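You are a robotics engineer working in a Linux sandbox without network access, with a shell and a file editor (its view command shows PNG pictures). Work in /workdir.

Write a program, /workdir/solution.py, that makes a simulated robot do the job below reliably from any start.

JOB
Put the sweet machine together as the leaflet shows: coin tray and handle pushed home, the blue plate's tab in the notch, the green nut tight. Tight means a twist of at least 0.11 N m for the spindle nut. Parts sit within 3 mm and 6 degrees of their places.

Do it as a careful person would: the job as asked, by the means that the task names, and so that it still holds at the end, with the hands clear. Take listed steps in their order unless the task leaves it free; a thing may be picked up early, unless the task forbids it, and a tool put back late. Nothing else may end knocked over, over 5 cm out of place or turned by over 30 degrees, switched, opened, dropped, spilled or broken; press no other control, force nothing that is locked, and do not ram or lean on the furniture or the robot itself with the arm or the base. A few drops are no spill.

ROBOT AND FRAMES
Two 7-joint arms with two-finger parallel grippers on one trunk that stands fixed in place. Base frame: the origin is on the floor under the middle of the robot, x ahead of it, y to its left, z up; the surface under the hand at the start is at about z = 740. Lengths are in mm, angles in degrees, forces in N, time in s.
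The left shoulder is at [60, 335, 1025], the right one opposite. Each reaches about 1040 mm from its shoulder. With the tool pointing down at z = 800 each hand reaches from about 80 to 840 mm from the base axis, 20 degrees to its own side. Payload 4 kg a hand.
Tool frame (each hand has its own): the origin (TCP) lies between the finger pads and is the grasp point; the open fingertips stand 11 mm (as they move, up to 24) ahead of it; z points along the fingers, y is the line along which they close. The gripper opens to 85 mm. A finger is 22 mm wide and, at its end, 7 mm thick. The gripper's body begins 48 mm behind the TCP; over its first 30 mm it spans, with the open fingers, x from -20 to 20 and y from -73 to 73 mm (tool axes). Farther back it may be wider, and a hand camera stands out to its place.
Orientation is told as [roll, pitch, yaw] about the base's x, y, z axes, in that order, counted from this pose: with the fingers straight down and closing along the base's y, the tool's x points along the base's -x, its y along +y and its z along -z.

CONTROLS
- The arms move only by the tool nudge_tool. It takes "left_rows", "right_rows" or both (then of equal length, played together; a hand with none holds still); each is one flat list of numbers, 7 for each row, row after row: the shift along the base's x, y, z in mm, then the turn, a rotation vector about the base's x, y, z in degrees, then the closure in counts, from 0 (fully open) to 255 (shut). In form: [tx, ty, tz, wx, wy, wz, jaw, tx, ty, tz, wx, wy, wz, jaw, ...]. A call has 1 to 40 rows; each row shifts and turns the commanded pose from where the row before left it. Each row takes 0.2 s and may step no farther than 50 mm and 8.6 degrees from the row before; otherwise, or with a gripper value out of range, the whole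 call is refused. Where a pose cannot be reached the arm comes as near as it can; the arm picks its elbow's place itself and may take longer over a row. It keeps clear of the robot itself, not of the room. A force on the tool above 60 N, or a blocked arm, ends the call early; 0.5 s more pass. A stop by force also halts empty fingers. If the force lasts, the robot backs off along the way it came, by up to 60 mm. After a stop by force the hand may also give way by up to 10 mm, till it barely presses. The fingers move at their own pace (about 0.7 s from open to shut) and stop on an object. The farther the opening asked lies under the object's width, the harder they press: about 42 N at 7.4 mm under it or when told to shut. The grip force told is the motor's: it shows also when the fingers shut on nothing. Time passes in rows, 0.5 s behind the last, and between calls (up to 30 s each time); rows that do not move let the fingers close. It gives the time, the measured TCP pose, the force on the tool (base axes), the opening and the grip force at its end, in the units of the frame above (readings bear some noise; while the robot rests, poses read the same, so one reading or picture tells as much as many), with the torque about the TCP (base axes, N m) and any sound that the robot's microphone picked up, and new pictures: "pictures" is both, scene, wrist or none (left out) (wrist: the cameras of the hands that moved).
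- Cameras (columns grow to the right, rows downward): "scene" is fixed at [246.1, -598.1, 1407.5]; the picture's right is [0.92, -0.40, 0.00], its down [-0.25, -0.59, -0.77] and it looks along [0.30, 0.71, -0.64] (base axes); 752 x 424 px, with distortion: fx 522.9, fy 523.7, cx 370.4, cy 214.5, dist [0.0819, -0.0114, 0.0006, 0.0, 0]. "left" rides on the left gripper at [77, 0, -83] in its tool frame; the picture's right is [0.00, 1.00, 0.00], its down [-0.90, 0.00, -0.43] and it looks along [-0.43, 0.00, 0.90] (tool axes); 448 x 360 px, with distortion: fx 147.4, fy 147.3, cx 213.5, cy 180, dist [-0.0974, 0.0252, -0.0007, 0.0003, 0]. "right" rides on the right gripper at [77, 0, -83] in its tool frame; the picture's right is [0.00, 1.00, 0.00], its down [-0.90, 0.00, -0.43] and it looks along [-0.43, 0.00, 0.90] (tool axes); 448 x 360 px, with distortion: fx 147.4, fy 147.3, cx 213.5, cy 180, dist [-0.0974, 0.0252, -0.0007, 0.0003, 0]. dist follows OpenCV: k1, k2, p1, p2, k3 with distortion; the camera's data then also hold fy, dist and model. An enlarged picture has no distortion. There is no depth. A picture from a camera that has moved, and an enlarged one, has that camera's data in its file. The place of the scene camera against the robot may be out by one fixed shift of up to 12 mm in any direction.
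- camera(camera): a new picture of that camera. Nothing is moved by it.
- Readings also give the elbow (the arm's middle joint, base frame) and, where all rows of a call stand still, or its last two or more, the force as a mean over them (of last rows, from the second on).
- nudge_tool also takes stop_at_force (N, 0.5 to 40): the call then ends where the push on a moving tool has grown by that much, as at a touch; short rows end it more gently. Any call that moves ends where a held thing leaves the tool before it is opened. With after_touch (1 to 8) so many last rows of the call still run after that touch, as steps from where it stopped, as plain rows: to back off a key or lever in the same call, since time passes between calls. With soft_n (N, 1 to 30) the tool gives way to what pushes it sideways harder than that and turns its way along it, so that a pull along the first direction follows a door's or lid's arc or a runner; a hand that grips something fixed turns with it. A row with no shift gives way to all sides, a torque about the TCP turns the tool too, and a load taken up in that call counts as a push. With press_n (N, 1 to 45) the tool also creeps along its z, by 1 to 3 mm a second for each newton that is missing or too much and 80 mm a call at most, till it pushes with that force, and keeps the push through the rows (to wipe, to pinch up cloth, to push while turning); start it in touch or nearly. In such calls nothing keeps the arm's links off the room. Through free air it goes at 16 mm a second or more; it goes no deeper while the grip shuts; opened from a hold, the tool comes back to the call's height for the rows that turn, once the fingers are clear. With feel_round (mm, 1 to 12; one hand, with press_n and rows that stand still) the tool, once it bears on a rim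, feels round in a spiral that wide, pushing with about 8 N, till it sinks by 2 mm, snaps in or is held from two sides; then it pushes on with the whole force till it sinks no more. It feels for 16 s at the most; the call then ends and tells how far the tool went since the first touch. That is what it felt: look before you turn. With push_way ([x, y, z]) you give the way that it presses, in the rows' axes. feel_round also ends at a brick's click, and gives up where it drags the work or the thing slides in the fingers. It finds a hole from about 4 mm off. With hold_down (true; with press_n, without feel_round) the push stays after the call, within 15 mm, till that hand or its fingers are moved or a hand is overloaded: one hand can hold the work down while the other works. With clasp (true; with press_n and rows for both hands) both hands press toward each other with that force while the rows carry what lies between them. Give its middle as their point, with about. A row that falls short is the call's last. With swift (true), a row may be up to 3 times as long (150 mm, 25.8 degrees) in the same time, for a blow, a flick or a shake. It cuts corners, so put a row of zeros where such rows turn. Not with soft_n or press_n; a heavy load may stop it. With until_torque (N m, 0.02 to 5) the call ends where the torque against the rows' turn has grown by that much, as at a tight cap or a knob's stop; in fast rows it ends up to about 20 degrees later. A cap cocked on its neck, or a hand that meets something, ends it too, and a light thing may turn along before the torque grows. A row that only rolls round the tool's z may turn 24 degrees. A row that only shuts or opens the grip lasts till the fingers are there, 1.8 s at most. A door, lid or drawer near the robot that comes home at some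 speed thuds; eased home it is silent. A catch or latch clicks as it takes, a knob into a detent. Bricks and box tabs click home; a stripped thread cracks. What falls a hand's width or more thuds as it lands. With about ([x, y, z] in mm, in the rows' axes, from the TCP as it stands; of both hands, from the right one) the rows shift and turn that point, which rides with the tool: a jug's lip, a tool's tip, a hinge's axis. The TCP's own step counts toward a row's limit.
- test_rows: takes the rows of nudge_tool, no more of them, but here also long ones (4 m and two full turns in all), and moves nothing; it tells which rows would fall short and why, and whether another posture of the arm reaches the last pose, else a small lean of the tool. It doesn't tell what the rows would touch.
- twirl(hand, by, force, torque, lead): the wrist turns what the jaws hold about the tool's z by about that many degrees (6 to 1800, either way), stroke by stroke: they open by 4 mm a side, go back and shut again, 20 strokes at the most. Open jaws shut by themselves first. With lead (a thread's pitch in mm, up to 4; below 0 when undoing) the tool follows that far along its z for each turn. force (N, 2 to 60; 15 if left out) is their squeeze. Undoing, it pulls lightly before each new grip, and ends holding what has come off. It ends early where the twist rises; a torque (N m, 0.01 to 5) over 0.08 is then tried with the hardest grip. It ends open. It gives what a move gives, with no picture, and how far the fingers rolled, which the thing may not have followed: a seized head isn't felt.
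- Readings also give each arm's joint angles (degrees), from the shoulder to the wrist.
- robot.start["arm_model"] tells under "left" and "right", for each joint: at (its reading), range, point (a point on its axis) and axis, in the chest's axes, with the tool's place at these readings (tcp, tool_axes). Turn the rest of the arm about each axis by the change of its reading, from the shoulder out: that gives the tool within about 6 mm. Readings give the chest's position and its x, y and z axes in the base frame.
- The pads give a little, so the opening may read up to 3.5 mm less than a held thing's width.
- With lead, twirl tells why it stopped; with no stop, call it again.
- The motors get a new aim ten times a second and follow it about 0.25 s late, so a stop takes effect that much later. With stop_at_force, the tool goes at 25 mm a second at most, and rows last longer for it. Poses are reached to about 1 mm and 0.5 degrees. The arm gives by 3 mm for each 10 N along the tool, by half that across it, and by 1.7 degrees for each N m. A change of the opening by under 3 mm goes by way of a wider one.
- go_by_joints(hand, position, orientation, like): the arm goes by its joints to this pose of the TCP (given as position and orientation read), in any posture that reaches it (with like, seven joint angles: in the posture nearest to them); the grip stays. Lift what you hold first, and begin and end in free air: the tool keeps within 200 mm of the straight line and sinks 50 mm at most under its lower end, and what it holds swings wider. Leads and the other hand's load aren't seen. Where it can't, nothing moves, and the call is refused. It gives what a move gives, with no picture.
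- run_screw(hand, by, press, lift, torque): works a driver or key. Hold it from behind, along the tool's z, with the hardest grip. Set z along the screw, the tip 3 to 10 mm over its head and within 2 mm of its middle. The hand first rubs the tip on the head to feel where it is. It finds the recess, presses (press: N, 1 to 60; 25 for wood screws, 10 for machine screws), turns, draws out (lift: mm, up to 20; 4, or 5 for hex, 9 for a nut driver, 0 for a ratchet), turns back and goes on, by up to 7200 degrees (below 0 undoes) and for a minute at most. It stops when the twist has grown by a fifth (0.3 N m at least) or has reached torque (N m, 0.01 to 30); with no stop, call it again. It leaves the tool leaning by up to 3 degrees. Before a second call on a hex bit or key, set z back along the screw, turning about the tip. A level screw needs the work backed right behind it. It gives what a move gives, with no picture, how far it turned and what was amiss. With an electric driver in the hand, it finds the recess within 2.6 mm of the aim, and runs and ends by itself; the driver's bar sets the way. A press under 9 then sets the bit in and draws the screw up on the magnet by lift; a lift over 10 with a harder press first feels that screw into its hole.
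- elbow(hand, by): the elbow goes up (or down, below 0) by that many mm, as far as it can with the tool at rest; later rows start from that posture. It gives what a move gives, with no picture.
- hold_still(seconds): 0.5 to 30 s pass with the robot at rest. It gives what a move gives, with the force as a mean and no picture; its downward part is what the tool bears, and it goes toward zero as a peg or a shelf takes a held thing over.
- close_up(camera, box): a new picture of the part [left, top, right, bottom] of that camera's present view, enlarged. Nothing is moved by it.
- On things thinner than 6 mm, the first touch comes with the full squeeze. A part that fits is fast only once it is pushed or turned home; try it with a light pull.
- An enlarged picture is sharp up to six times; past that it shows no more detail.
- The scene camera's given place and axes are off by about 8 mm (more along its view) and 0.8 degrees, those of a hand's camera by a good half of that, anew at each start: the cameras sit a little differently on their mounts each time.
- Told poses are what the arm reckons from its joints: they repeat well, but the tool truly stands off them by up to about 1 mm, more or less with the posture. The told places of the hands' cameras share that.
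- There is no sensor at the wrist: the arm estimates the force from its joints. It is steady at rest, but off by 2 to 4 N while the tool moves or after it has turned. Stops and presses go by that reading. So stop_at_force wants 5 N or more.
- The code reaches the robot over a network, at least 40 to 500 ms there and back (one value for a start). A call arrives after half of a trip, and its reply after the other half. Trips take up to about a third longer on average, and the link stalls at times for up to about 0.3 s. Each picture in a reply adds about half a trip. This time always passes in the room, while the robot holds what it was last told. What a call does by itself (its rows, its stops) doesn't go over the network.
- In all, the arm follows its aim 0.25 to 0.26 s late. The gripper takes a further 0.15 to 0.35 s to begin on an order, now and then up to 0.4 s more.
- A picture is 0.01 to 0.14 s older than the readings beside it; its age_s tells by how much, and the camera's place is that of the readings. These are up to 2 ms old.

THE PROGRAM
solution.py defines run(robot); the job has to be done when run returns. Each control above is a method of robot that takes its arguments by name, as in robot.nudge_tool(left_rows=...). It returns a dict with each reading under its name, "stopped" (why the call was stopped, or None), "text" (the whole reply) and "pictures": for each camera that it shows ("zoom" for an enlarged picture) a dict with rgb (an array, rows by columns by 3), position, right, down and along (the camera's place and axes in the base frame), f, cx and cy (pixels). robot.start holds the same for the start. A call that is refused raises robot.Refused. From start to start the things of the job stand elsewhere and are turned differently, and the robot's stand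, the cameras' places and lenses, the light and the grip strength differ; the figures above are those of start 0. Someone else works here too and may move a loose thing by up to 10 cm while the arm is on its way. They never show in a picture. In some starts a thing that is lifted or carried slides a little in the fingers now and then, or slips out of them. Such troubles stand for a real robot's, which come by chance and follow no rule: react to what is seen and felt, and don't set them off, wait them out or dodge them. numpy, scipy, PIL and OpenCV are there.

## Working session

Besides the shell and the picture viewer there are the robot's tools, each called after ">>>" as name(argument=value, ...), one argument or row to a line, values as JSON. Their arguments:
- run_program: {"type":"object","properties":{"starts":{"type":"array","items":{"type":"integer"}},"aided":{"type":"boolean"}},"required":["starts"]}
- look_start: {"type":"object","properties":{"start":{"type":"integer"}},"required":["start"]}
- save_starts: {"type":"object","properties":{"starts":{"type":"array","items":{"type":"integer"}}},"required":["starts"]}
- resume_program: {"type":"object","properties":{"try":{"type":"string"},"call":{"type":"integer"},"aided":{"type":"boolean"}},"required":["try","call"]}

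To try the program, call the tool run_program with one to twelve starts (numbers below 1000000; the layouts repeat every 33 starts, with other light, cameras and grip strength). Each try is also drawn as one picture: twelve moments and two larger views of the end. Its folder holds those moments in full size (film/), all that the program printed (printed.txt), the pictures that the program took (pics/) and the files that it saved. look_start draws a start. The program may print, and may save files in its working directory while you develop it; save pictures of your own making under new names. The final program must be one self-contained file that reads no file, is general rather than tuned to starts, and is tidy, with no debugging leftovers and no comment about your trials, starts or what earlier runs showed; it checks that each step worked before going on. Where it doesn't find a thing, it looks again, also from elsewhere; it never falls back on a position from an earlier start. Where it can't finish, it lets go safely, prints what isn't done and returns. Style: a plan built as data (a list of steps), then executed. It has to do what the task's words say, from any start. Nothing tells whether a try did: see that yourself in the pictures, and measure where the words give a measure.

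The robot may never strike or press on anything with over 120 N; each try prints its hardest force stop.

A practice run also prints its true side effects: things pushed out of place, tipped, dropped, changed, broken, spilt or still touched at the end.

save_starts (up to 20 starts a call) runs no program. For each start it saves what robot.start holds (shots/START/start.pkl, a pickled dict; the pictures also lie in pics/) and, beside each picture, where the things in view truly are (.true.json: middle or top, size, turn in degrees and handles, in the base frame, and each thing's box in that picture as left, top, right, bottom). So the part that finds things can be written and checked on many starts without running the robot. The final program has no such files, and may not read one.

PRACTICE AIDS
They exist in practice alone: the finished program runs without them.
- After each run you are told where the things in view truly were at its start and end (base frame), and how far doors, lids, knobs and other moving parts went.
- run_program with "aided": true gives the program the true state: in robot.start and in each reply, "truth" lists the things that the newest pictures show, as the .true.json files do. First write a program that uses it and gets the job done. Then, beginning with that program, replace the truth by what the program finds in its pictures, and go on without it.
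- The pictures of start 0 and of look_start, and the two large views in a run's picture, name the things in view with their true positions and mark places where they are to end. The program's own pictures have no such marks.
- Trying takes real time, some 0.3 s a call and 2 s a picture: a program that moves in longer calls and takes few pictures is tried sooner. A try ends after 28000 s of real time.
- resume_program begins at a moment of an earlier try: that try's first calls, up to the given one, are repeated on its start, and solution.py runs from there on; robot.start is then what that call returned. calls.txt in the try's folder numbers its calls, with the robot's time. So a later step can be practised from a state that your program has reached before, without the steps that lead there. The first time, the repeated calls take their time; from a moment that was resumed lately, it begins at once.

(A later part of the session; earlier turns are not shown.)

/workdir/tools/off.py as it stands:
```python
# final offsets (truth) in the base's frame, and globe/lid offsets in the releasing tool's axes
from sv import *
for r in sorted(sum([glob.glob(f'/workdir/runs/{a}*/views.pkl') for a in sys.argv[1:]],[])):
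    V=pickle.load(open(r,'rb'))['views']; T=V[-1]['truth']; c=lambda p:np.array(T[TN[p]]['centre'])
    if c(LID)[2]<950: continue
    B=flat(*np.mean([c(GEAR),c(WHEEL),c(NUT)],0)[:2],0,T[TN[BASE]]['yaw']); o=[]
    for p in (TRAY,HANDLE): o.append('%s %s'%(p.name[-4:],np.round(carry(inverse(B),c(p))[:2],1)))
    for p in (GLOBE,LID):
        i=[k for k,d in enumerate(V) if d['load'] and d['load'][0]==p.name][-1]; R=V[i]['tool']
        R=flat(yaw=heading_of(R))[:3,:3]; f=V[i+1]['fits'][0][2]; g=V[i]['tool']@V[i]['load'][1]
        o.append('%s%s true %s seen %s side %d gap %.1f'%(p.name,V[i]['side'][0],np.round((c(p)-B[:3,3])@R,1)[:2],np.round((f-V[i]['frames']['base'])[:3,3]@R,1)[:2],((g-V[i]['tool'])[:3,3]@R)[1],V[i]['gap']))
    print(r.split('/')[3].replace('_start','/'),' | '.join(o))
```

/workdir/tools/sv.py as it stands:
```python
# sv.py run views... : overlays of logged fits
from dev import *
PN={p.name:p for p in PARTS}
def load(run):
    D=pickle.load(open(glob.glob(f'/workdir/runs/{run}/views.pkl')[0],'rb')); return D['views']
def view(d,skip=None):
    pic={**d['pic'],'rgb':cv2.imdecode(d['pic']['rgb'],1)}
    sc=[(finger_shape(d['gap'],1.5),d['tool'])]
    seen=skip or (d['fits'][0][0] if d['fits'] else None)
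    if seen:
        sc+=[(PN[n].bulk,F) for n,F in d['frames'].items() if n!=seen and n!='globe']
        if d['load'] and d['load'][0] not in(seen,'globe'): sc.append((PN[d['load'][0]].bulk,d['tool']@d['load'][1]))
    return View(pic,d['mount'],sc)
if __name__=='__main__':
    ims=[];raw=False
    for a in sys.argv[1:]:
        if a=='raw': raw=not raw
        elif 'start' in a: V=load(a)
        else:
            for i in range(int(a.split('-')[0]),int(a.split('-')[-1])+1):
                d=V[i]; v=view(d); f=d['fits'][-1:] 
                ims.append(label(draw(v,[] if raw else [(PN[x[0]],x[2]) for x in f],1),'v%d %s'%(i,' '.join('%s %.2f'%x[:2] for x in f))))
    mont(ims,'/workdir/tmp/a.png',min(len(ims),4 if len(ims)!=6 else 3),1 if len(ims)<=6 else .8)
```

>>> run_program(
  starts=[77,78,79,80,81,82,83,84,85,74],
  aided=true,
)

```text
start 77: the program ran to its end; ended at 667 s after 376 calls; force stops 0; side effects: none; picture: runs/049_start77/film.png
truly, at the start (base frame, mm): sweet machine base middle [655.0, -2.0, 813.0], turned -87.0 degrees; coin tray middle [486.0, -69.0, 753.0], turned 155.0 degrees; wing handle middle [359.0, -65.0, 748.0], turned -71.0 degrees; drive gear middle [376.0, 99.0, 749.0], turned -113.0 degrees; pocket wheel middle [491.0, 69.0, 751.0], turned -80.0 degrees; cover plate middle [497.0, -228.0, 747.0], turned -104.0 degrees; sweet machine globe middle [670.0, 151.0, 790.0], turned 5.0 degrees; sweet machine lid middle [637.0, -159.0, 761.0], turned 74.0 degrees; spindle nut middle [355.0, -137.0, 748.0], turned -42.0 degrees; square post middle [540.0, 280.0, 841.0], turned -90.0 degrees; square post middle [620.0, 280.0, 841.0], turned -90.0 degrees; post block middle [580.0, 280.0, 754.0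], turned -90.0 degrees; brass thumb nut middle [435.0, 250.0, 748.0], turned 90.0 degrees; brass thumb nut middle [400.0, 310.0, 748.0], turned 90.0 degrees; peg hook middle [467.0, 451.0, 769.0], turned -90.0 degrees; peg hook middle [467.0, 517.0, 769.0], turned -90.0 degrees
truly, at the end (base frame, mm): sweet machine base middle [655.0, -2.0, 813.0], turned -87.0 degrees; coin tray middle [632.0, -4.0, 758.0], turned -87.0 degrees; wing handle middle [585.0, -6.0, 792.0], turned -87.0 degrees; drive gear middle [665.0, -1.0, 824.0], turned -107.0 degrees; pocket wheel middle [664.0, -1.0, 844.0], turned -87.0 degrees; cover plate middle [683.0, 0.0, 862.0], turned -89.0 degrees; sweet machine globe middle [664.0, 0.0, 897.0], turned 15.0 degrees; sweet machine lid middle [664.0, 0.0, 960.0], turned 77.0 degrees; spindle nut middle [664.0, -1.0, 878.0], turned -42.0 degrees; peg hook middle [467.0, 517.0, 769.0], turned -90.0 degrees; peg hook middle [467.0, 451.0, 769.0], turned -90.0 degrees; small cooking oil bottle middle [585.0, -435.0, 801.0], turned -16.0 degrees; bottle cap middle [482.0, -500.0, 749.0], turned 90.0 degrees; peg hook middle [467.0, 583.0, 769.0], turned -90.0 degrees; bottle cap middle [494.0, -440.0, 749.0], turned 90.0 degrees; hook rest middle [495.0, 550.0, 754.0], turned -90.0 degrees
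The sweet machine is put together.
t 666.8 real 623 views 97

start 78: the program ran to its end; ended at 648 s after 379 calls; force stops 0; side effects: none; picture: runs/049_start78/film.png
truly, at the start (base frame, mm): sweet machine base middle [691.0, -126.0, 813.0], turned -118.0 degrees; coin tray middle [503.0, -63.0, 753.0], turned 78.0 degrees; wing handle middle [429.0, 25.0, 748.0], turned -103.0 degrees; drive gear middle [417.0, 133.0, 749.0], turned -75.0 degrees; pocket wheel middle [533.0, 72.0, 751.0], turned 40.0 degrees; cover plate middle [467.0, -199.0, 747.0], turned -92.0 degrees; sweet machine globe middle [689.0, 80.0, 790.0], turned -89.0 degrees; sweet machine lid middle [694.0, -303.0, 762.0], turned 85.0 degrees; spindle nut middle [541.0, -160.0, 748.0], turned -41.0 degrees; square post middle [590.0, 230.0, 841.0], turned -90.0 degrees; brass thumb nut middle [485.0, 200.0, 748.0], turned 90.0 degrees; square post middle [670.0, 230.0, 841.0], turned -90.0 degrees; brass thumb nut middle [450.0, 260.0, 748.0], turned 90.0 degrees; post block middle [630.0, 230.0, 754.0], turned -90.0 degrees; bottle cap middle [532.0, -430.0, 749.0], turned 90.0 degrees; small soy sauce bottle middle [635.0, -410.0, 801.0], turned 3.0 degrees
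truly, at the end (base frame, mm): sweet machine base middle [691.0, -126.0, 813.0], turned -118.0 degrees; coin tray middle [671.0, -114.0, 758.0], turned -118.0 degrees; wing handle middle [629.0, -92.0, 792.0], turned -118.0 degrees; drive gear middle [698.0, -130.0, 824.0], turned -63.0 degrees; pocket wheel middle [698.0, -130.0, 844.0], turned 62.0 degrees; cover plate middle [715.0, -139.0, 862.0], turned -120.0 degrees; sweet machine globe middle [699.0, -131.0, 897.0], turned -93.0 degrees; sweet machine lid middle [698.0, -131.0, 960.0], turned 87.0 degrees; spindle nut middle [699.0, -130.0, 878.0], turned -28.0 degrees; peg hook middle [517.0, 467.0, 769.0], turned -90.0 degrees; peg hook middle [517.0, 533.0, 769.0], turned -90.0 degrees; hook bar middle [422.0, 500.0, 753.0], turned -90.0 degrees; peg hook middle [517.0, 401.0, 769.0], turned -90.0 degrees; bottle cap middle [544.0, -490.0, 749.0], turned 90.0 degrees; hook rest middle [545.0, 500.0, 754.0], turned -90.0 degrees; bottle cap middle [532.0, -430.0, 749.0], turned 90.0 degrees
The sweet machine is put together.
t 648.0 real 608 views 95

start 79: the program ran to its end; ended at 769 s after 452 calls; force stops 0; side effects: none; picture: runs/049_start79/film.png
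truly, at the start (base frame, mm): sweet machine base middle [750.0, 24.0, 813.0], turned -92.0 degrees; coin tray middle [482.0, 186.0, 753.0], turned 93.0 degrees; wing handle middle [509.0, 96.0, 748.0], turned 108.0 degrees; drive gear middle [462.0, 283.0, 749.0], turned 39.0 degrees; pocket wheel middle [610.0, 193.0, 751.0], turned -86.0 degrees; cover plate middle [526.0, -140.0, 747.0], turned 16.0 degrees; sweet machine globe middle [750.0, 192.0, 790.0], turned -103.0 degrees; sweet machine lid middle [753.0, -134.0, 761.0], turned -77.0 degrees; spindle nut middle [634.0, 63.0, 748.0], turned -52.0 degrees; square post middle [640.0, 330.0, 841.0], turned -90.0 degrees; brass thumb nut middle [535.0, 300.0, 748.0], turned 90.0 degrees; brass thumb nut middle [500.0, 360.0, 748.0], turned 90.0 degrees; square post middle [720.0, 330.0, 841.0], turned -90.0 degrees; post block middle [680.0, 330.0, 754.0], turned -90.0 degrees; peg hook middle [567.0, 501.0, 769.0], turned -90.0 degrees; bottle cap middle [582.0, -330.0, 749.0], turned 90.0 degrees
truly, at the end (base frame, mm): sweet machine base middle [650.0, 29.0, 813.0], turned -87.0 degrees; coin tray middle [627.0, 27.0, 758.0], turned -87.0 degrees; wing handle middle [580.0, 25.0, 792.0], turned -87.0 degrees; drive gear middle [659.0, 29.0, 824.0], turned 43.0 degrees; pocket wheel middle [659.0, 29.0, 844.0], turned -87.0 degrees; cover plate middle [678.0, 30.0, 862.0], turned -89.0 degrees; sweet machine globe middle [660.0, 29.0, 897.0], turned -108.0 degrees; sweet machine lid middle [660.0, 29.0, 960.0], turned -75.0 degrees; spindle nut middle [659.0, 29.0, 878.0], turned -42.0 degrees; peg hook middle [567.0, 501.0, 769.0], turned -90.0 degrees; peg hook middle [567.0, 567.0, 769.0], turned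 -90.0 degrees; hook bar middle [472.0, 600.0, 753.0], turned -90.0 degrees; bottle cap middle [582.0, -450.0, 749.0], turned 90.0 degrees; bottle cap middle [594.0, -510.0, 749.0], turned 90.0 degrees; brass thumb nut middle [500.0, 360.0, 748.0], turned 90.0 degrees; square post middle [640.0, 330.0, 841.0], turned -90.0 degrees
measure the left camera's mount: the left camera's views of the pocket wheel disagree
The sweet machine is put together.
t 769.0 real 734 views 117

start 80: the program ran to its end; ended at 690 s after 361 calls; force stops 0; side effects: none; picture: runs/049_start80/film.png
truly, at the start (base frame, mm): sweet machine base middle [691.0, 79.0, 813.0], turned -75.0 degrees; coin tray middle [438.0, 15.0, 753.0], turned -88.0 degrees; wing handle middle [553.0, 112.0, 748.0], turned -148.0 degrees; drive gear middle [375.0, 190.0, 749.0], turned 158.0 degrees; pocket wheel middle [503.0, 255.0, 751.0], turned 16.0 degrees; cover plate middle [533.0, -97.0, 747.0], turned -111.0 degrees; sweet machine globe middle [651.0, 245.0, 790.0], turned -104.0 degrees; sweet machine lid middle [695.0, -84.0, 761.0], turned -98.0 degrees; spindle nut middle [424.0, -70.0, 748.0], turned -173.0 degrees; square post middle [590.0, 380.0, 841.0], turned -90.0 degrees; brass thumb nut middle [485.0, 350.0, 748.0], turned 90.0 degrees; brass thumb nut middle [450.0, 410.0, 748.0], turned 90.0 degrees; square post middle [670.0, 380.0, 841.0], turned -90.0 degrees; small soy sauce bottle middle [635.0, -260.0, 801.0], turned 3.0 degrees; bottle cap middle [532.0, -280.0, 749.0], turned 90.0 degrees; post block middle [630.0, 380.0, 754.0], turned -90.0 degrees
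truly, at the end (base frame, mm): sweet machine base middle [691.0, 79.0, 813.0], turned -75.0 degrees; coin tray middle [669.0, 72.0, 758.0], turned -75.0 degrees; wing handle middle [622.0, 60.0, 792.0], turned -75.0 degrees; drive gear middle [700.0, 81.0, 824.0], turned 175.0 degrees; pocket wheel middle [699.0, 81.0, 844.0], turned -74.0 degrees; cover plate middle [717.0, 86.0, 862.0], turned -75.0 degrees; sweet machine globe middle [699.0, 81.0, 897.0], turned -117.0 degrees; sweet machine lid middle [700.0, 81.0, 960.0], turned -112.0 degrees; spindle nut middle [699.0, 81.0, 878.0], turned -165.0 degrees; square post middle [590.0, 380.0, 841.0], turned -90.0 degrees; peg hook middle [517.0, 551.0, 769.0], turned -90.0 degrees; bottle cap middle [544.0, -460.0, 749.0], turned 90.0 degrees; brass thumb nut middle [450.0, 410.0, 748.0], turned 90.0 degrees; bottle cap middle [532.0, -400.0, 749.0], turned 90.0 degrees; peg hook middle [517.0, 617.0, 769.0], turned -90.0 degrees; square post middle [670.0, 380.0, 841.0], turned -90.0 degrees
The sweet machine is put together.
t 689.8 real 642 views 99

start 81: the program ran to its end; ended at 853 s after 428 calls; force stops 0; side effects: none; picture: runs/049_start81/film.png
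truly, at the start (base frame, mm): sweet machine base middle [773.0, -17.0, 813.0], turned 179.0 degrees; coin tray middle [599.0, -259.0, 753.0], turned 71.0 degrees; wing handle middle [557.0, 193.0, 748.0], turned -77.0 degrees; drive gear middle [498.0, 85.0, 749.0], turned -4.0 degrees; pocket wheel middle [547.0, -103.0, 751.0], turned -92.0 degrees; cover plate middle [651.0, -49.0, 747.0], turned -84.0 degrees; sweet machine globe middle [687.0, 156.0, 790.0], turned 103.0 degrees; sweet machine lid middle [767.0, -197.0, 761.0], turned -87.0 degrees; spindle nut middle [497.0, -208.0, 748.0], turned -19.0 degrees; square post middle [640.0, 280.0, 841.0], turned -90.0 degrees; brass thumb nut middle [535.0, 250.0, 748.0], turned 90.0 degrees; brass thumb nut middle [500.0, 310.0, 748.0], turned 90.0 degrees; square post middle [720.0, 280.0, 841.0], turned -90.0 degrees; bottle cap middle [582.0, -380.0, 749.0], turned 90.0 degrees; small soy sauce bottle middle [685.0, -360.0, 801.0], turned 3.0 degrees
truly, at the end (base frame, mm): sweet machine base middle [651.0, -20.0, 813.0], turned -101.0 degrees; coin tray middle [628.0, -15.0, 758.0], turned -101.0 degrees; wing handle middle [582.0, -7.0, 792.0], turned -101.0 degrees; drive gear middle [661.0, -22.0, 824.0], turned 0.0 degrees; pocket wheel middle [660.0, -22.0, 844.0], turned -98.0 degrees; cover plate middle [678.0, -24.0, 862.0], turned -99.0 degrees; sweet machine globe middle [660.0, -22.0, 897.0], turned 101.0 degrees; sweet machine lid middle [659.0, -22.0, 960.0], turned -98.0 degrees; spindle nut middle [660.0, -22.0, 878.0], turned -11.0 degrees; hook bar middle [472.0, 550.0, 753.0], turned -90.0 degrees; peg hook middle [567.0, 517.0, 769.0], turned -90.0 degrees; peg hook middle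 [567.0, 451.0, 769.0], turned -90.0 degrees; bottle cap middle [582.0, -500.0, 749.0], turned 90.0 degrees; peg hook middle [567.0, 583.0, 769.0], turned -90.0 degrees; bottle cap middle [594.0, -440.0, 749.0], turned 90.0 degrees; hook rest middle [595.0, 550.0, 754.0], turned -90.0 degrees
The sweet machine is put together.
t 852.4 real 717 views 101

start 82: the program ran to its end; ended at 836 s after 419 calls; force stops 0; side effects: none; picture: runs/049_start82/film.png
truly, at the start (base frame, mm): sweet machine base middle [711.0, 26.0, 813.0], turned -102.0 degrees; coin tray middle [574.0, -10.0, 753.0], turned 5.0 degrees; wing handle middle [550.0, 79.0, 748.0], turned 180.0 degrees; drive gear middle [447.0, 67.0, 749.0], turned -35.0 degrees; pocket wheel middle [573.0, 210.0, 751.0], turned 105.0 degrees; cover plate middle [566.0, -161.0, 747.0], turned -11.0 degrees; sweet machine globe middle [743.0, 208.0, 790.0], turned -92.0 degrees; sweet machine lid middle [748.0, -137.0, 761.0], turned -89.0 degrees; spindle nut middle [449.0, -113.0, 748.0], turned -88.0 degrees; square post middle [640.0, 330.0, 841.0], turned -90.0 degrees; brass thumb nut middle [535.0, 300.0, 748.0], turned 90.0 degrees; brass thumb nut middle [500.0, 360.0, 748.0], turned 90.0 degrees; square post middle [720.0, 330.0, 841.0], turned -90.0 degrees; small soy sauce bottle middle [685.0, -310.0, 801.0], turned 3.0 degrees; bottle cap middle [582.0, -330.0, 749.0], turned 90.0 degrees; post block middle [680.0, 330.0, 754.0], turned -90.0 degrees
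truly, at the end (base frame, mm): sweet machine base middle [672.0, 44.0, 813.0], turned -102.0 degrees; coin tray middle [649.0, 49.0, 758.0], turned -102.0 degrees; wing handle middle [603.0, 59.0, 792.0], turned -102.0 degrees; drive gear middle [681.0, 41.0, 824.0], turned -47.0 degrees; pocket wheel middle [682.0, 42.0, 844.0], turned 79.0 degrees; cover plate middle [699.0, 38.0, 862.0], turned -104.0 degrees; sweet machine globe middle [681.0, 42.0, 897.0], turned -99.0 degrees; sweet machine lid middle [681.0, 41.0, 960.0], turned -71.0 degrees; spindle nut middle [681.0, 42.0, 878.0], turned -102.0 degrees; peg hook middle [567.0, 501.0, 769.0], turned -90.0 degrees; peg hook middle [567.0, 567.0, 769.0], turned -90.0 degrees; hook bar middle [472.0, 600.0, 753.0], turned -90.0 degrees; bottle cap middle [582.0, -450.0, 749.0], turned 90.0 degrees; bottle cap middle [594.0, -510.0, 749.0], turned 90.0 degrees; brass thumb nut middle [500.0, 360.0, 748.0], turned 90.0 degrees; square post middle [640.0, 330.0, 841.0], turned -90.0 degrees
put the pocket wheel on the spindle: the pocket wheel is not firm in the fingers
The sweet machine is put together.
t 835.4 real 700 views 106

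start 83: the program ran to its end; ended at 1051 s after 610 calls; force stops 0; side effects: none; picture: runs/049_start83/film.png
truly, at the start (base frame, mm): sweet machine base middle [704.0, 117.0, 813.0], turned -86.0 degrees; coin tray middle [553.0, 65.0, 753.0], turned -85.0 degrees; wing handle middle [588.0, 167.0, 748.0], turned -103.0 degrees; drive gear middle [429.0, 282.0, 749.0], turned 33.0 degrees; pocket wheel middle [549.0, 294.0, 751.0], turned -39.0 degrees; cover plate middle [500.0, -45.0, 747.0], turned -167.0 degrees; sweet machine globe middle [706.0, 298.0, 790.0], turned -100.0 degrees; sweet machine lid middle [705.0, -43.0, 761.0], turned -86.0 degrees; spindle nut middle [494.0, 142.0, 748.0], turned -63.0 degrees; square post middle [590.0, 430.0, 841.0], turned -90.0 degrees; brass thumb nut middle [485.0, 400.0, 748.0], turned 90.0 degrees; square post middle [670.0, 430.0, 841.0], turned -90.0 degrees; brass thumb nut middle [450.0, 460.0, 748.0], turned 90.0 degrees; small soy sauce bottle middle [635.0, -210.0, 801.0], turned 3.0 degrees; bottle cap middle [532.0, -230.0, 749.0], turned 90.0 degrees; small cooking oil bottle middle [635.0, -285.0, 801.0], turned -16.0 degrees
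truly, at the end (base frame, mm): sweet machine base middle [704.0, 117.0, 813.0], turned -86.0 degrees; coin tray middle [681.0, 115.0, 758.0], turned -86.0 degrees; wing handle middle [633.0, 112.0, 792.0], turned -86.0 degrees; drive gear middle [712.0, 118.0, 824.0], turned -1.0 degrees; pocket wheel middle [712.0, 117.0, 844.0], turned -86.0 degrees; cover plate middle [731.0, 118.0, 862.0], turned -89.0 degrees; sweet machine globe middle [596.0, 351.0, 805.0], turned 174.0 degrees; sweet machine lid middle [705.0, -43.0, 761.0], turned -86.0 degrees; spindle nut middle [713.0, 117.0, 878.0], turned -41.0 degrees; square post middle [590.0, 430.0, 841.0], turned -90.0 degrees; brass thumb nut middle [450.0, 460.0, 748.0], turned 90.0 degrees; peg hook middle [517.0, 601.0, 769.0], turned -90.0 degrees; brass thumb nut middle [485.0, 400.0, 748.0], turned 90.0 degrees; square post middle [670.0, 430.0, 841.0], turned -90.0 degrees; bottle cap middle [544.0, -410.0, 749.0], turned 90.0 degrees; bottle cap middle [532.0, -350.0, 749.0], turned 90.0 degrees
put the globe on: the globe is not firm in the fingers
put the globe on: found no globe
put the globe on: found no globe
put the globe on: found no globe
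put the globe on: found no globe
put the globe on: found no globe
Not done: put the globe on; put the lid on; take the hands away
t 1051.0 real 954 views 216

start 84: the program ran to its end; ended at 808 s after 411 calls; force stops 0; side effects: none; picture: runs/049_start84/film.png
truly, at the start (base frame, mm): sweet machine base middle [642.0, -35.0, 813.0], turned -116.0 degrees; coin tray middle [467.0, -62.0, 753.0], turned -176.0 degrees; wing handle middle [461.0, 46.0, 748.0], turned 51.0 degrees; drive gear middle [388.0, 49.0, 749.0], turned -8.0 degrees; pocket wheel middle [503.0, 144.0, 751.0], turned 173.0 degrees; cover plate middle [451.0, -231.0, 747.0], turned 63.0 degrees; sweet machine globe middle [631.0, 134.0, 790.0], turned -89.0 degrees; sweet machine lid middle [591.0, -229.0, 762.0], turned 88.0 degrees; spindle nut middle [379.0, -35.0, 748.0], turned -85.0 degrees; square post middle [540.0, 280.0, 841.0], turned -90.0 degrees; square post middle [620.0, 280.0, 841.0], turned -90.0 degrees; brass thumb nut middle [435.0, 250.0, 748.0], turned 90.0 degrees; brass thumb nut middle [400.0, 310.0, 748.0], turned 90.0 degrees; post block middle [580.0, 280.0, 754.0], turned -90.0 degrees; small soy sauce bottle middle [585.0, -360.0, 801.0], turned 3.0 degrees; peg hook middle [467.0, 451.0, 769.0], turned -90.0 degrees
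truly, at the end (base frame, mm): sweet machine base middle [642.0, -35.0, 813.0], turned -116.0 degrees; coin tray middle [621.0, -27.0, 758.0], turned -116.0 degrees; wing handle middle [579.0, -4.0, 792.0], turned -117.0 degrees; drive gear middle [650.0, -40.0, 824.0], turned -2.0 degrees; pocket wheel middle [650.0, -40.0, 844.0], turned -116.0 degrees; cover plate middle [667.0, -47.0, 862.0], turned -118.0 degrees; sweet machine globe middle [650.0, -41.0, 897.0], turned -100.0 degrees; sweet machine lid middle [650.0, -41.0, 960.0], turned 92.0 degrees; spindle nut middle [650.0, -39.0, 878.0], turned -71.0 degrees; peg hook middle [467.0, 517.0, 769.0], turned -90.0 degrees; peg hook middle [467.0, 451.0, 769.0], turned -90.0 degrees; small cooking oil bottle middle [585.0, -435.0, 801.0], turned -16.0 degrees; bottle cap middle [482.0, -500.0, 749.0], turned 90.0 degrees; peg hook middle [467.0, 583.0, 769.0], turned -90.0 degrees; bottle cap middle [494.0, -440.0, 749.0], turned 90.0 degrees; hook rest middle [495.0, 550.0, 754.0], turned -90.0 degrees
put the globe on: the globe does not stay put
The sweet machine is put together.
t 807.8 real 676 views 108

start 85: the program ran to its end; ended at 738 s after 427 calls; force stops 0; side effects: none; picture: runs/049_start85/film.png
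truly, at the start (base frame, mm): sweet machine base middle [659.0, 116.0, 813.0], turned 84.0 degrees; coin tray middle [499.0, 88.0, 753.0], turned -59.0 degrees; wing handle middle [529.0, 192.0, 748.0], turned 163.0 degrees; drive gear middle [408.0, 247.0, 749.0], turned -139.0 degrees; pocket wheel middle [554.0, 318.0, 751.0], turned -90.0 degrees; cover plate middle [530.0, -54.0, 747.0], turned 145.0 degrees; sweet machine globe middle [720.0, 311.0, 790.0], turned -5.0 degrees; sweet machine lid middle [674.0, -31.0, 761.0], turned -88.0 degrees; spindle nut middle [428.0, -54.0, 748.0], turned 66.0 degrees; square post middle [590.0, 430.0, 841.0], turned -90.0 degrees; square post middle [670.0, 430.0, 841.0], turned -90.0 degrees; brass thumb nut middle [485.0, 400.0, 748.0], turned 90.0 degrees; brass thumb nut middle [450.0, 460.0, 748.0], turned 90.0 degrees; post block middle [630.0, 430.0, 754.0], turned -90.0 degrees; peg hook middle [517.0, 601.0, 769.0], turned -90.0 degrees; peg hook middle [517.0, 667.0, 769.0], turned -90.0 degrees
truly, at the end (base frame, mm): sweet machine base middle [642.0, 133.0, 813.0], turned -48.0 degrees; coin tray middle [626.0, 117.0, 758.0], turned -48.0 degrees; wing handle middle [590.0, 85.0, 792.0], turned -47.0 degrees; drive gear middle [649.0, 140.0, 824.0], turned -127.0 degrees; pocket wheel middle [649.0, 139.0, 844.0], turned -47.0 degrees; cover plate middle [663.0, 152.0, 862.0], turned -49.0 degrees; sweet machine globe middle [649.0, 139.0, 897.0], turned -24.0 degrees; sweet machine lid middle [649.0, 140.0, 960.0], turned -74.0 degrees; spindle nut middle [649.0, 139.0, 878.0], turned 87.0 degrees; square post middle [590.0, 430.0, 841.0], turned -90.0 degrees; brass thumb nut middle [450.0,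 460.0, 748.0], turned 90.0 degrees; peg hook middle [517.0, 601.0, 769.0], turned -90.0 degrees; brass thumb nut middle [485.0, 400.0, 748.0], turned 90.0 degrees; square post middle [670.0, 430.0, 841.0], turned -90.0 degrees; bottle cap middle [544.0, -410.0, 749.0], turned 90.0 degrees; bottle cap middle [532.0, -350.0, 749.0], turned 90.0 degrees
put the cover plate on, its tab in the notch: the cover plate is not firm in the fingers
The sweet machine is put together.
t 738.1 real 675 views 113

start 74: the program ran to its end; ended at 930 s after 542 calls; force stops 0; side effects: none; picture: runs/049_start74/film.png
truly, at the start (base frame, mm): sweet machine base middle [725.0, -40.0, 813.0], turned -103.0 degrees; coin tray middle [565.0, -43.0, 753.0], turned -85.0 degrees; wing handle middle [535.0, 36.0, 748.0], turned -38.0 degrees; drive gear middle [457.0, 211.0, 749.0], turned -119.0 degrees; pocket wheel middle [566.0, 163.0, 751.0], turned -12.0 degrees; cover plate middle [525.0, -149.0, 747.0], turned -18.0 degrees; sweet machine globe middle [748.0, 148.0, 790.0], turned -22.0 degrees; sweet machine lid middle [722.0, -233.0, 762.0], turned 53.0 degrees; spindle nut middle [449.0, 3.0, 748.0], turned -92.0 degrees; square post middle [640.0, 280.0, 841.0], turned -90.0 degrees; brass thumb nut middle [535.0, 250.0, 748.0], turned 90.0 degrees; brass thumb nut middle [500.0, 310.0, 748.0], turned 90.0 degrees; square post middle [720.0, 280.0, 841.0], turned -90.0 degrees; post block middle [680.0, 280.0, 754.0], turned -90.0 degrees; peg hook middle [567.0, 451.0, 769.0], turned -90.0 degrees; peg hook middle [567.0, 517.0, 769.0], turned -90.0 degrees
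truly, at the end (base frame, mm): sweet machine base middle [668.0, -60.0, 813.0], turned -102.0 degrees; coin tray middle [646.0, -55.0, 758.0], turned -102.0 degrees; wing handle middle [599.0, -45.0, 792.0], turned -102.0 degrees; drive gear middle [676.0, -62.0, 824.0], turned -107.0 degrees; pocket wheel middle [677.0, -62.0, 844.0], turned -12.0 degrees; cover plate middle [695.0, -66.0, 862.0], turned -103.0 degrees; sweet machine globe middle [676.0, -62.0, 897.0], turned -38.0 degrees; sweet machine lid middle [676.0, -63.0, 960.0], turned 69.0 degrees; spindle nut middle [677.0, -62.0, 878.0], turned -103.0 degrees; hook bar middle [472.0, 550.0, 753.0], turned -90.0 degrees; peg hook middle [567.0, 517.0, 769.0], turned -90.0 degrees; peg hook middle [567.0, 451.0, 769.0], turned -90.0 degrees; bottle cap middle [582.0, -500.0, 749.0], turned 90.0 degrees; peg hook middle [567.0, 583.0, 769.0], turned -90.0 degrees; bottle cap middle [594.0, -440.0, 749.0], turned 90.0 degrees; hook rest middle [595.0, 550.0, 754.0], turned -90.0 degrees
push the coin tray home: the coin tray does not lie in the fingers as it should
put the pocket wheel on the spindle: the pocket wheel is not firm in the fingers
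The sweet machine is put together.
t 930.2 real 819 views 129
```

```bash
cd /workdir; ls runs | tail -12; ls runs/049_start83; cat runs/049_start83/printed.txt | head -40; cat tools/tr.sh; python3 tools/off.py 049 | head -40
```

```text
048_start75
048_start76
049_start74
049_start77
049_start78
049_start79
049_start80
049_start81
049_start82
049_start83
049_start84
049_start85
calls.txt
film
film.png
pics
printed.txt
solution.py
trace.txt
views.pkl
put the globe on: the globe is not firm in the fingers
put the globe on: found no globe
put the globe on: found no globe
put the globe on: found no globe
put the globe on: found no globe
put the globe on: found no globe
Not done: put the globe on; put the lid on; take the hands away
t 1051.0 real 954 views 216
#!/bin/bash
# tr.sh run t0 t1 [q]: part of a trace
awk -v a=$2 -v b=$3 '$1>=a && $1<=b' /workdir/runs/$1/trace.txt | grep -v "> measure\|< measure\|> travel\|> offset" | cut -c1-7,13- | sed -E "s/ +/ /g; s/the commanded pose.*//; s/the force on the tool changed by.*/FORCE/; s/'stop_at_force': /saf/; s/\.0([] ])/\1/g" | if [ -z "$4" ]; then sed -E 's/ q \[[^]]*\]//'; else cat; fi | cut -c1-210
049/74 tray [ -0.5 -31.5] | ndle [ -0.5 -79.5] | globel true [-0.2 -0.6] seen [-0.4 -0.5] side 55 gap 5.1 | lidr true [-0.4 -1.1] seen [-2. -0.] side 0 gap 24.8
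049/77 tray [  1.3 -32.4] | ndle [  0.8 -79.5] | globel true [-1.   0.3] seen [-1.   0.3] side 55 gap 5.3 | lidl true [-0.7  0.7] seen [-0.9  0.7] side 0 gap 25.5
049/78 tray [ -1.3 -31.6] | ndle [ -1.  -79.1] | glober true [ 0.6 -1. ] seen [ 0.1 -0.3] side 55 gap 5.2 | lidr true [ 0.2 -1. ] seen [ 0.2 -0.3] side 0 gap 25.6
049/79 tray [  0.3 -32.1] | ndle [ -0.1 -79.1] | globel true [0.1 1. ] seen [0.1 0.2] side 57 gap 4.9 | lidr true [ 1.  -0.1] seen [-0.1 -1.2] side 0 gap 25.5
049/80 tray [  0.8 -31.6] | ndle [  0.3 -80.1] | globel true [-0.2 -0.2] seen [-0.3  0.2] side 56 gap 5.2 | lidl true [0.5 0.5] seen [0.6 0.3] side 0 gap 25.6
049/81 tray [ -0.7 -33.1] | ndle [  0.2 -79.8] | globel true [-0.1 -0.3] seen [ 0.1 -0.3] side 56 gap 4.8 | lidr true [-1.3 -0.2] seen [-2.6 -0.8] side 0 gap 25.6
049/82 tray [ -0.5 -33.2] | ndle [ -0.7 -80.2] | globel true [-0.5  0. ] seen [ 0.1 -0.2] side 55 gap 5.3 | lidr true [-0.5 -0.5] seen [-2.6  0.4] side 0 gap 25.1
049/84 tray [  1.3 -31.6] | ndle [ -0.9 -79.4] | globel true [ 1.1 -0.7] seen [ 0.8 -0.1] side 54 gap 4.9 | lidl true [ 1.1 -0.7] seen [ 0.6 -0.3] side 0 gap 25.5
049/85 tray [  1.2 -32. ] | ndle [  0.9 -80.2] | globel true [ 0.3 -0.1] seen [-0.  -0.1] side 56 gap 5.2 | lidl true [0.1 0.7] seen [-0.3  1.1] side 0 gap 25.5
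```

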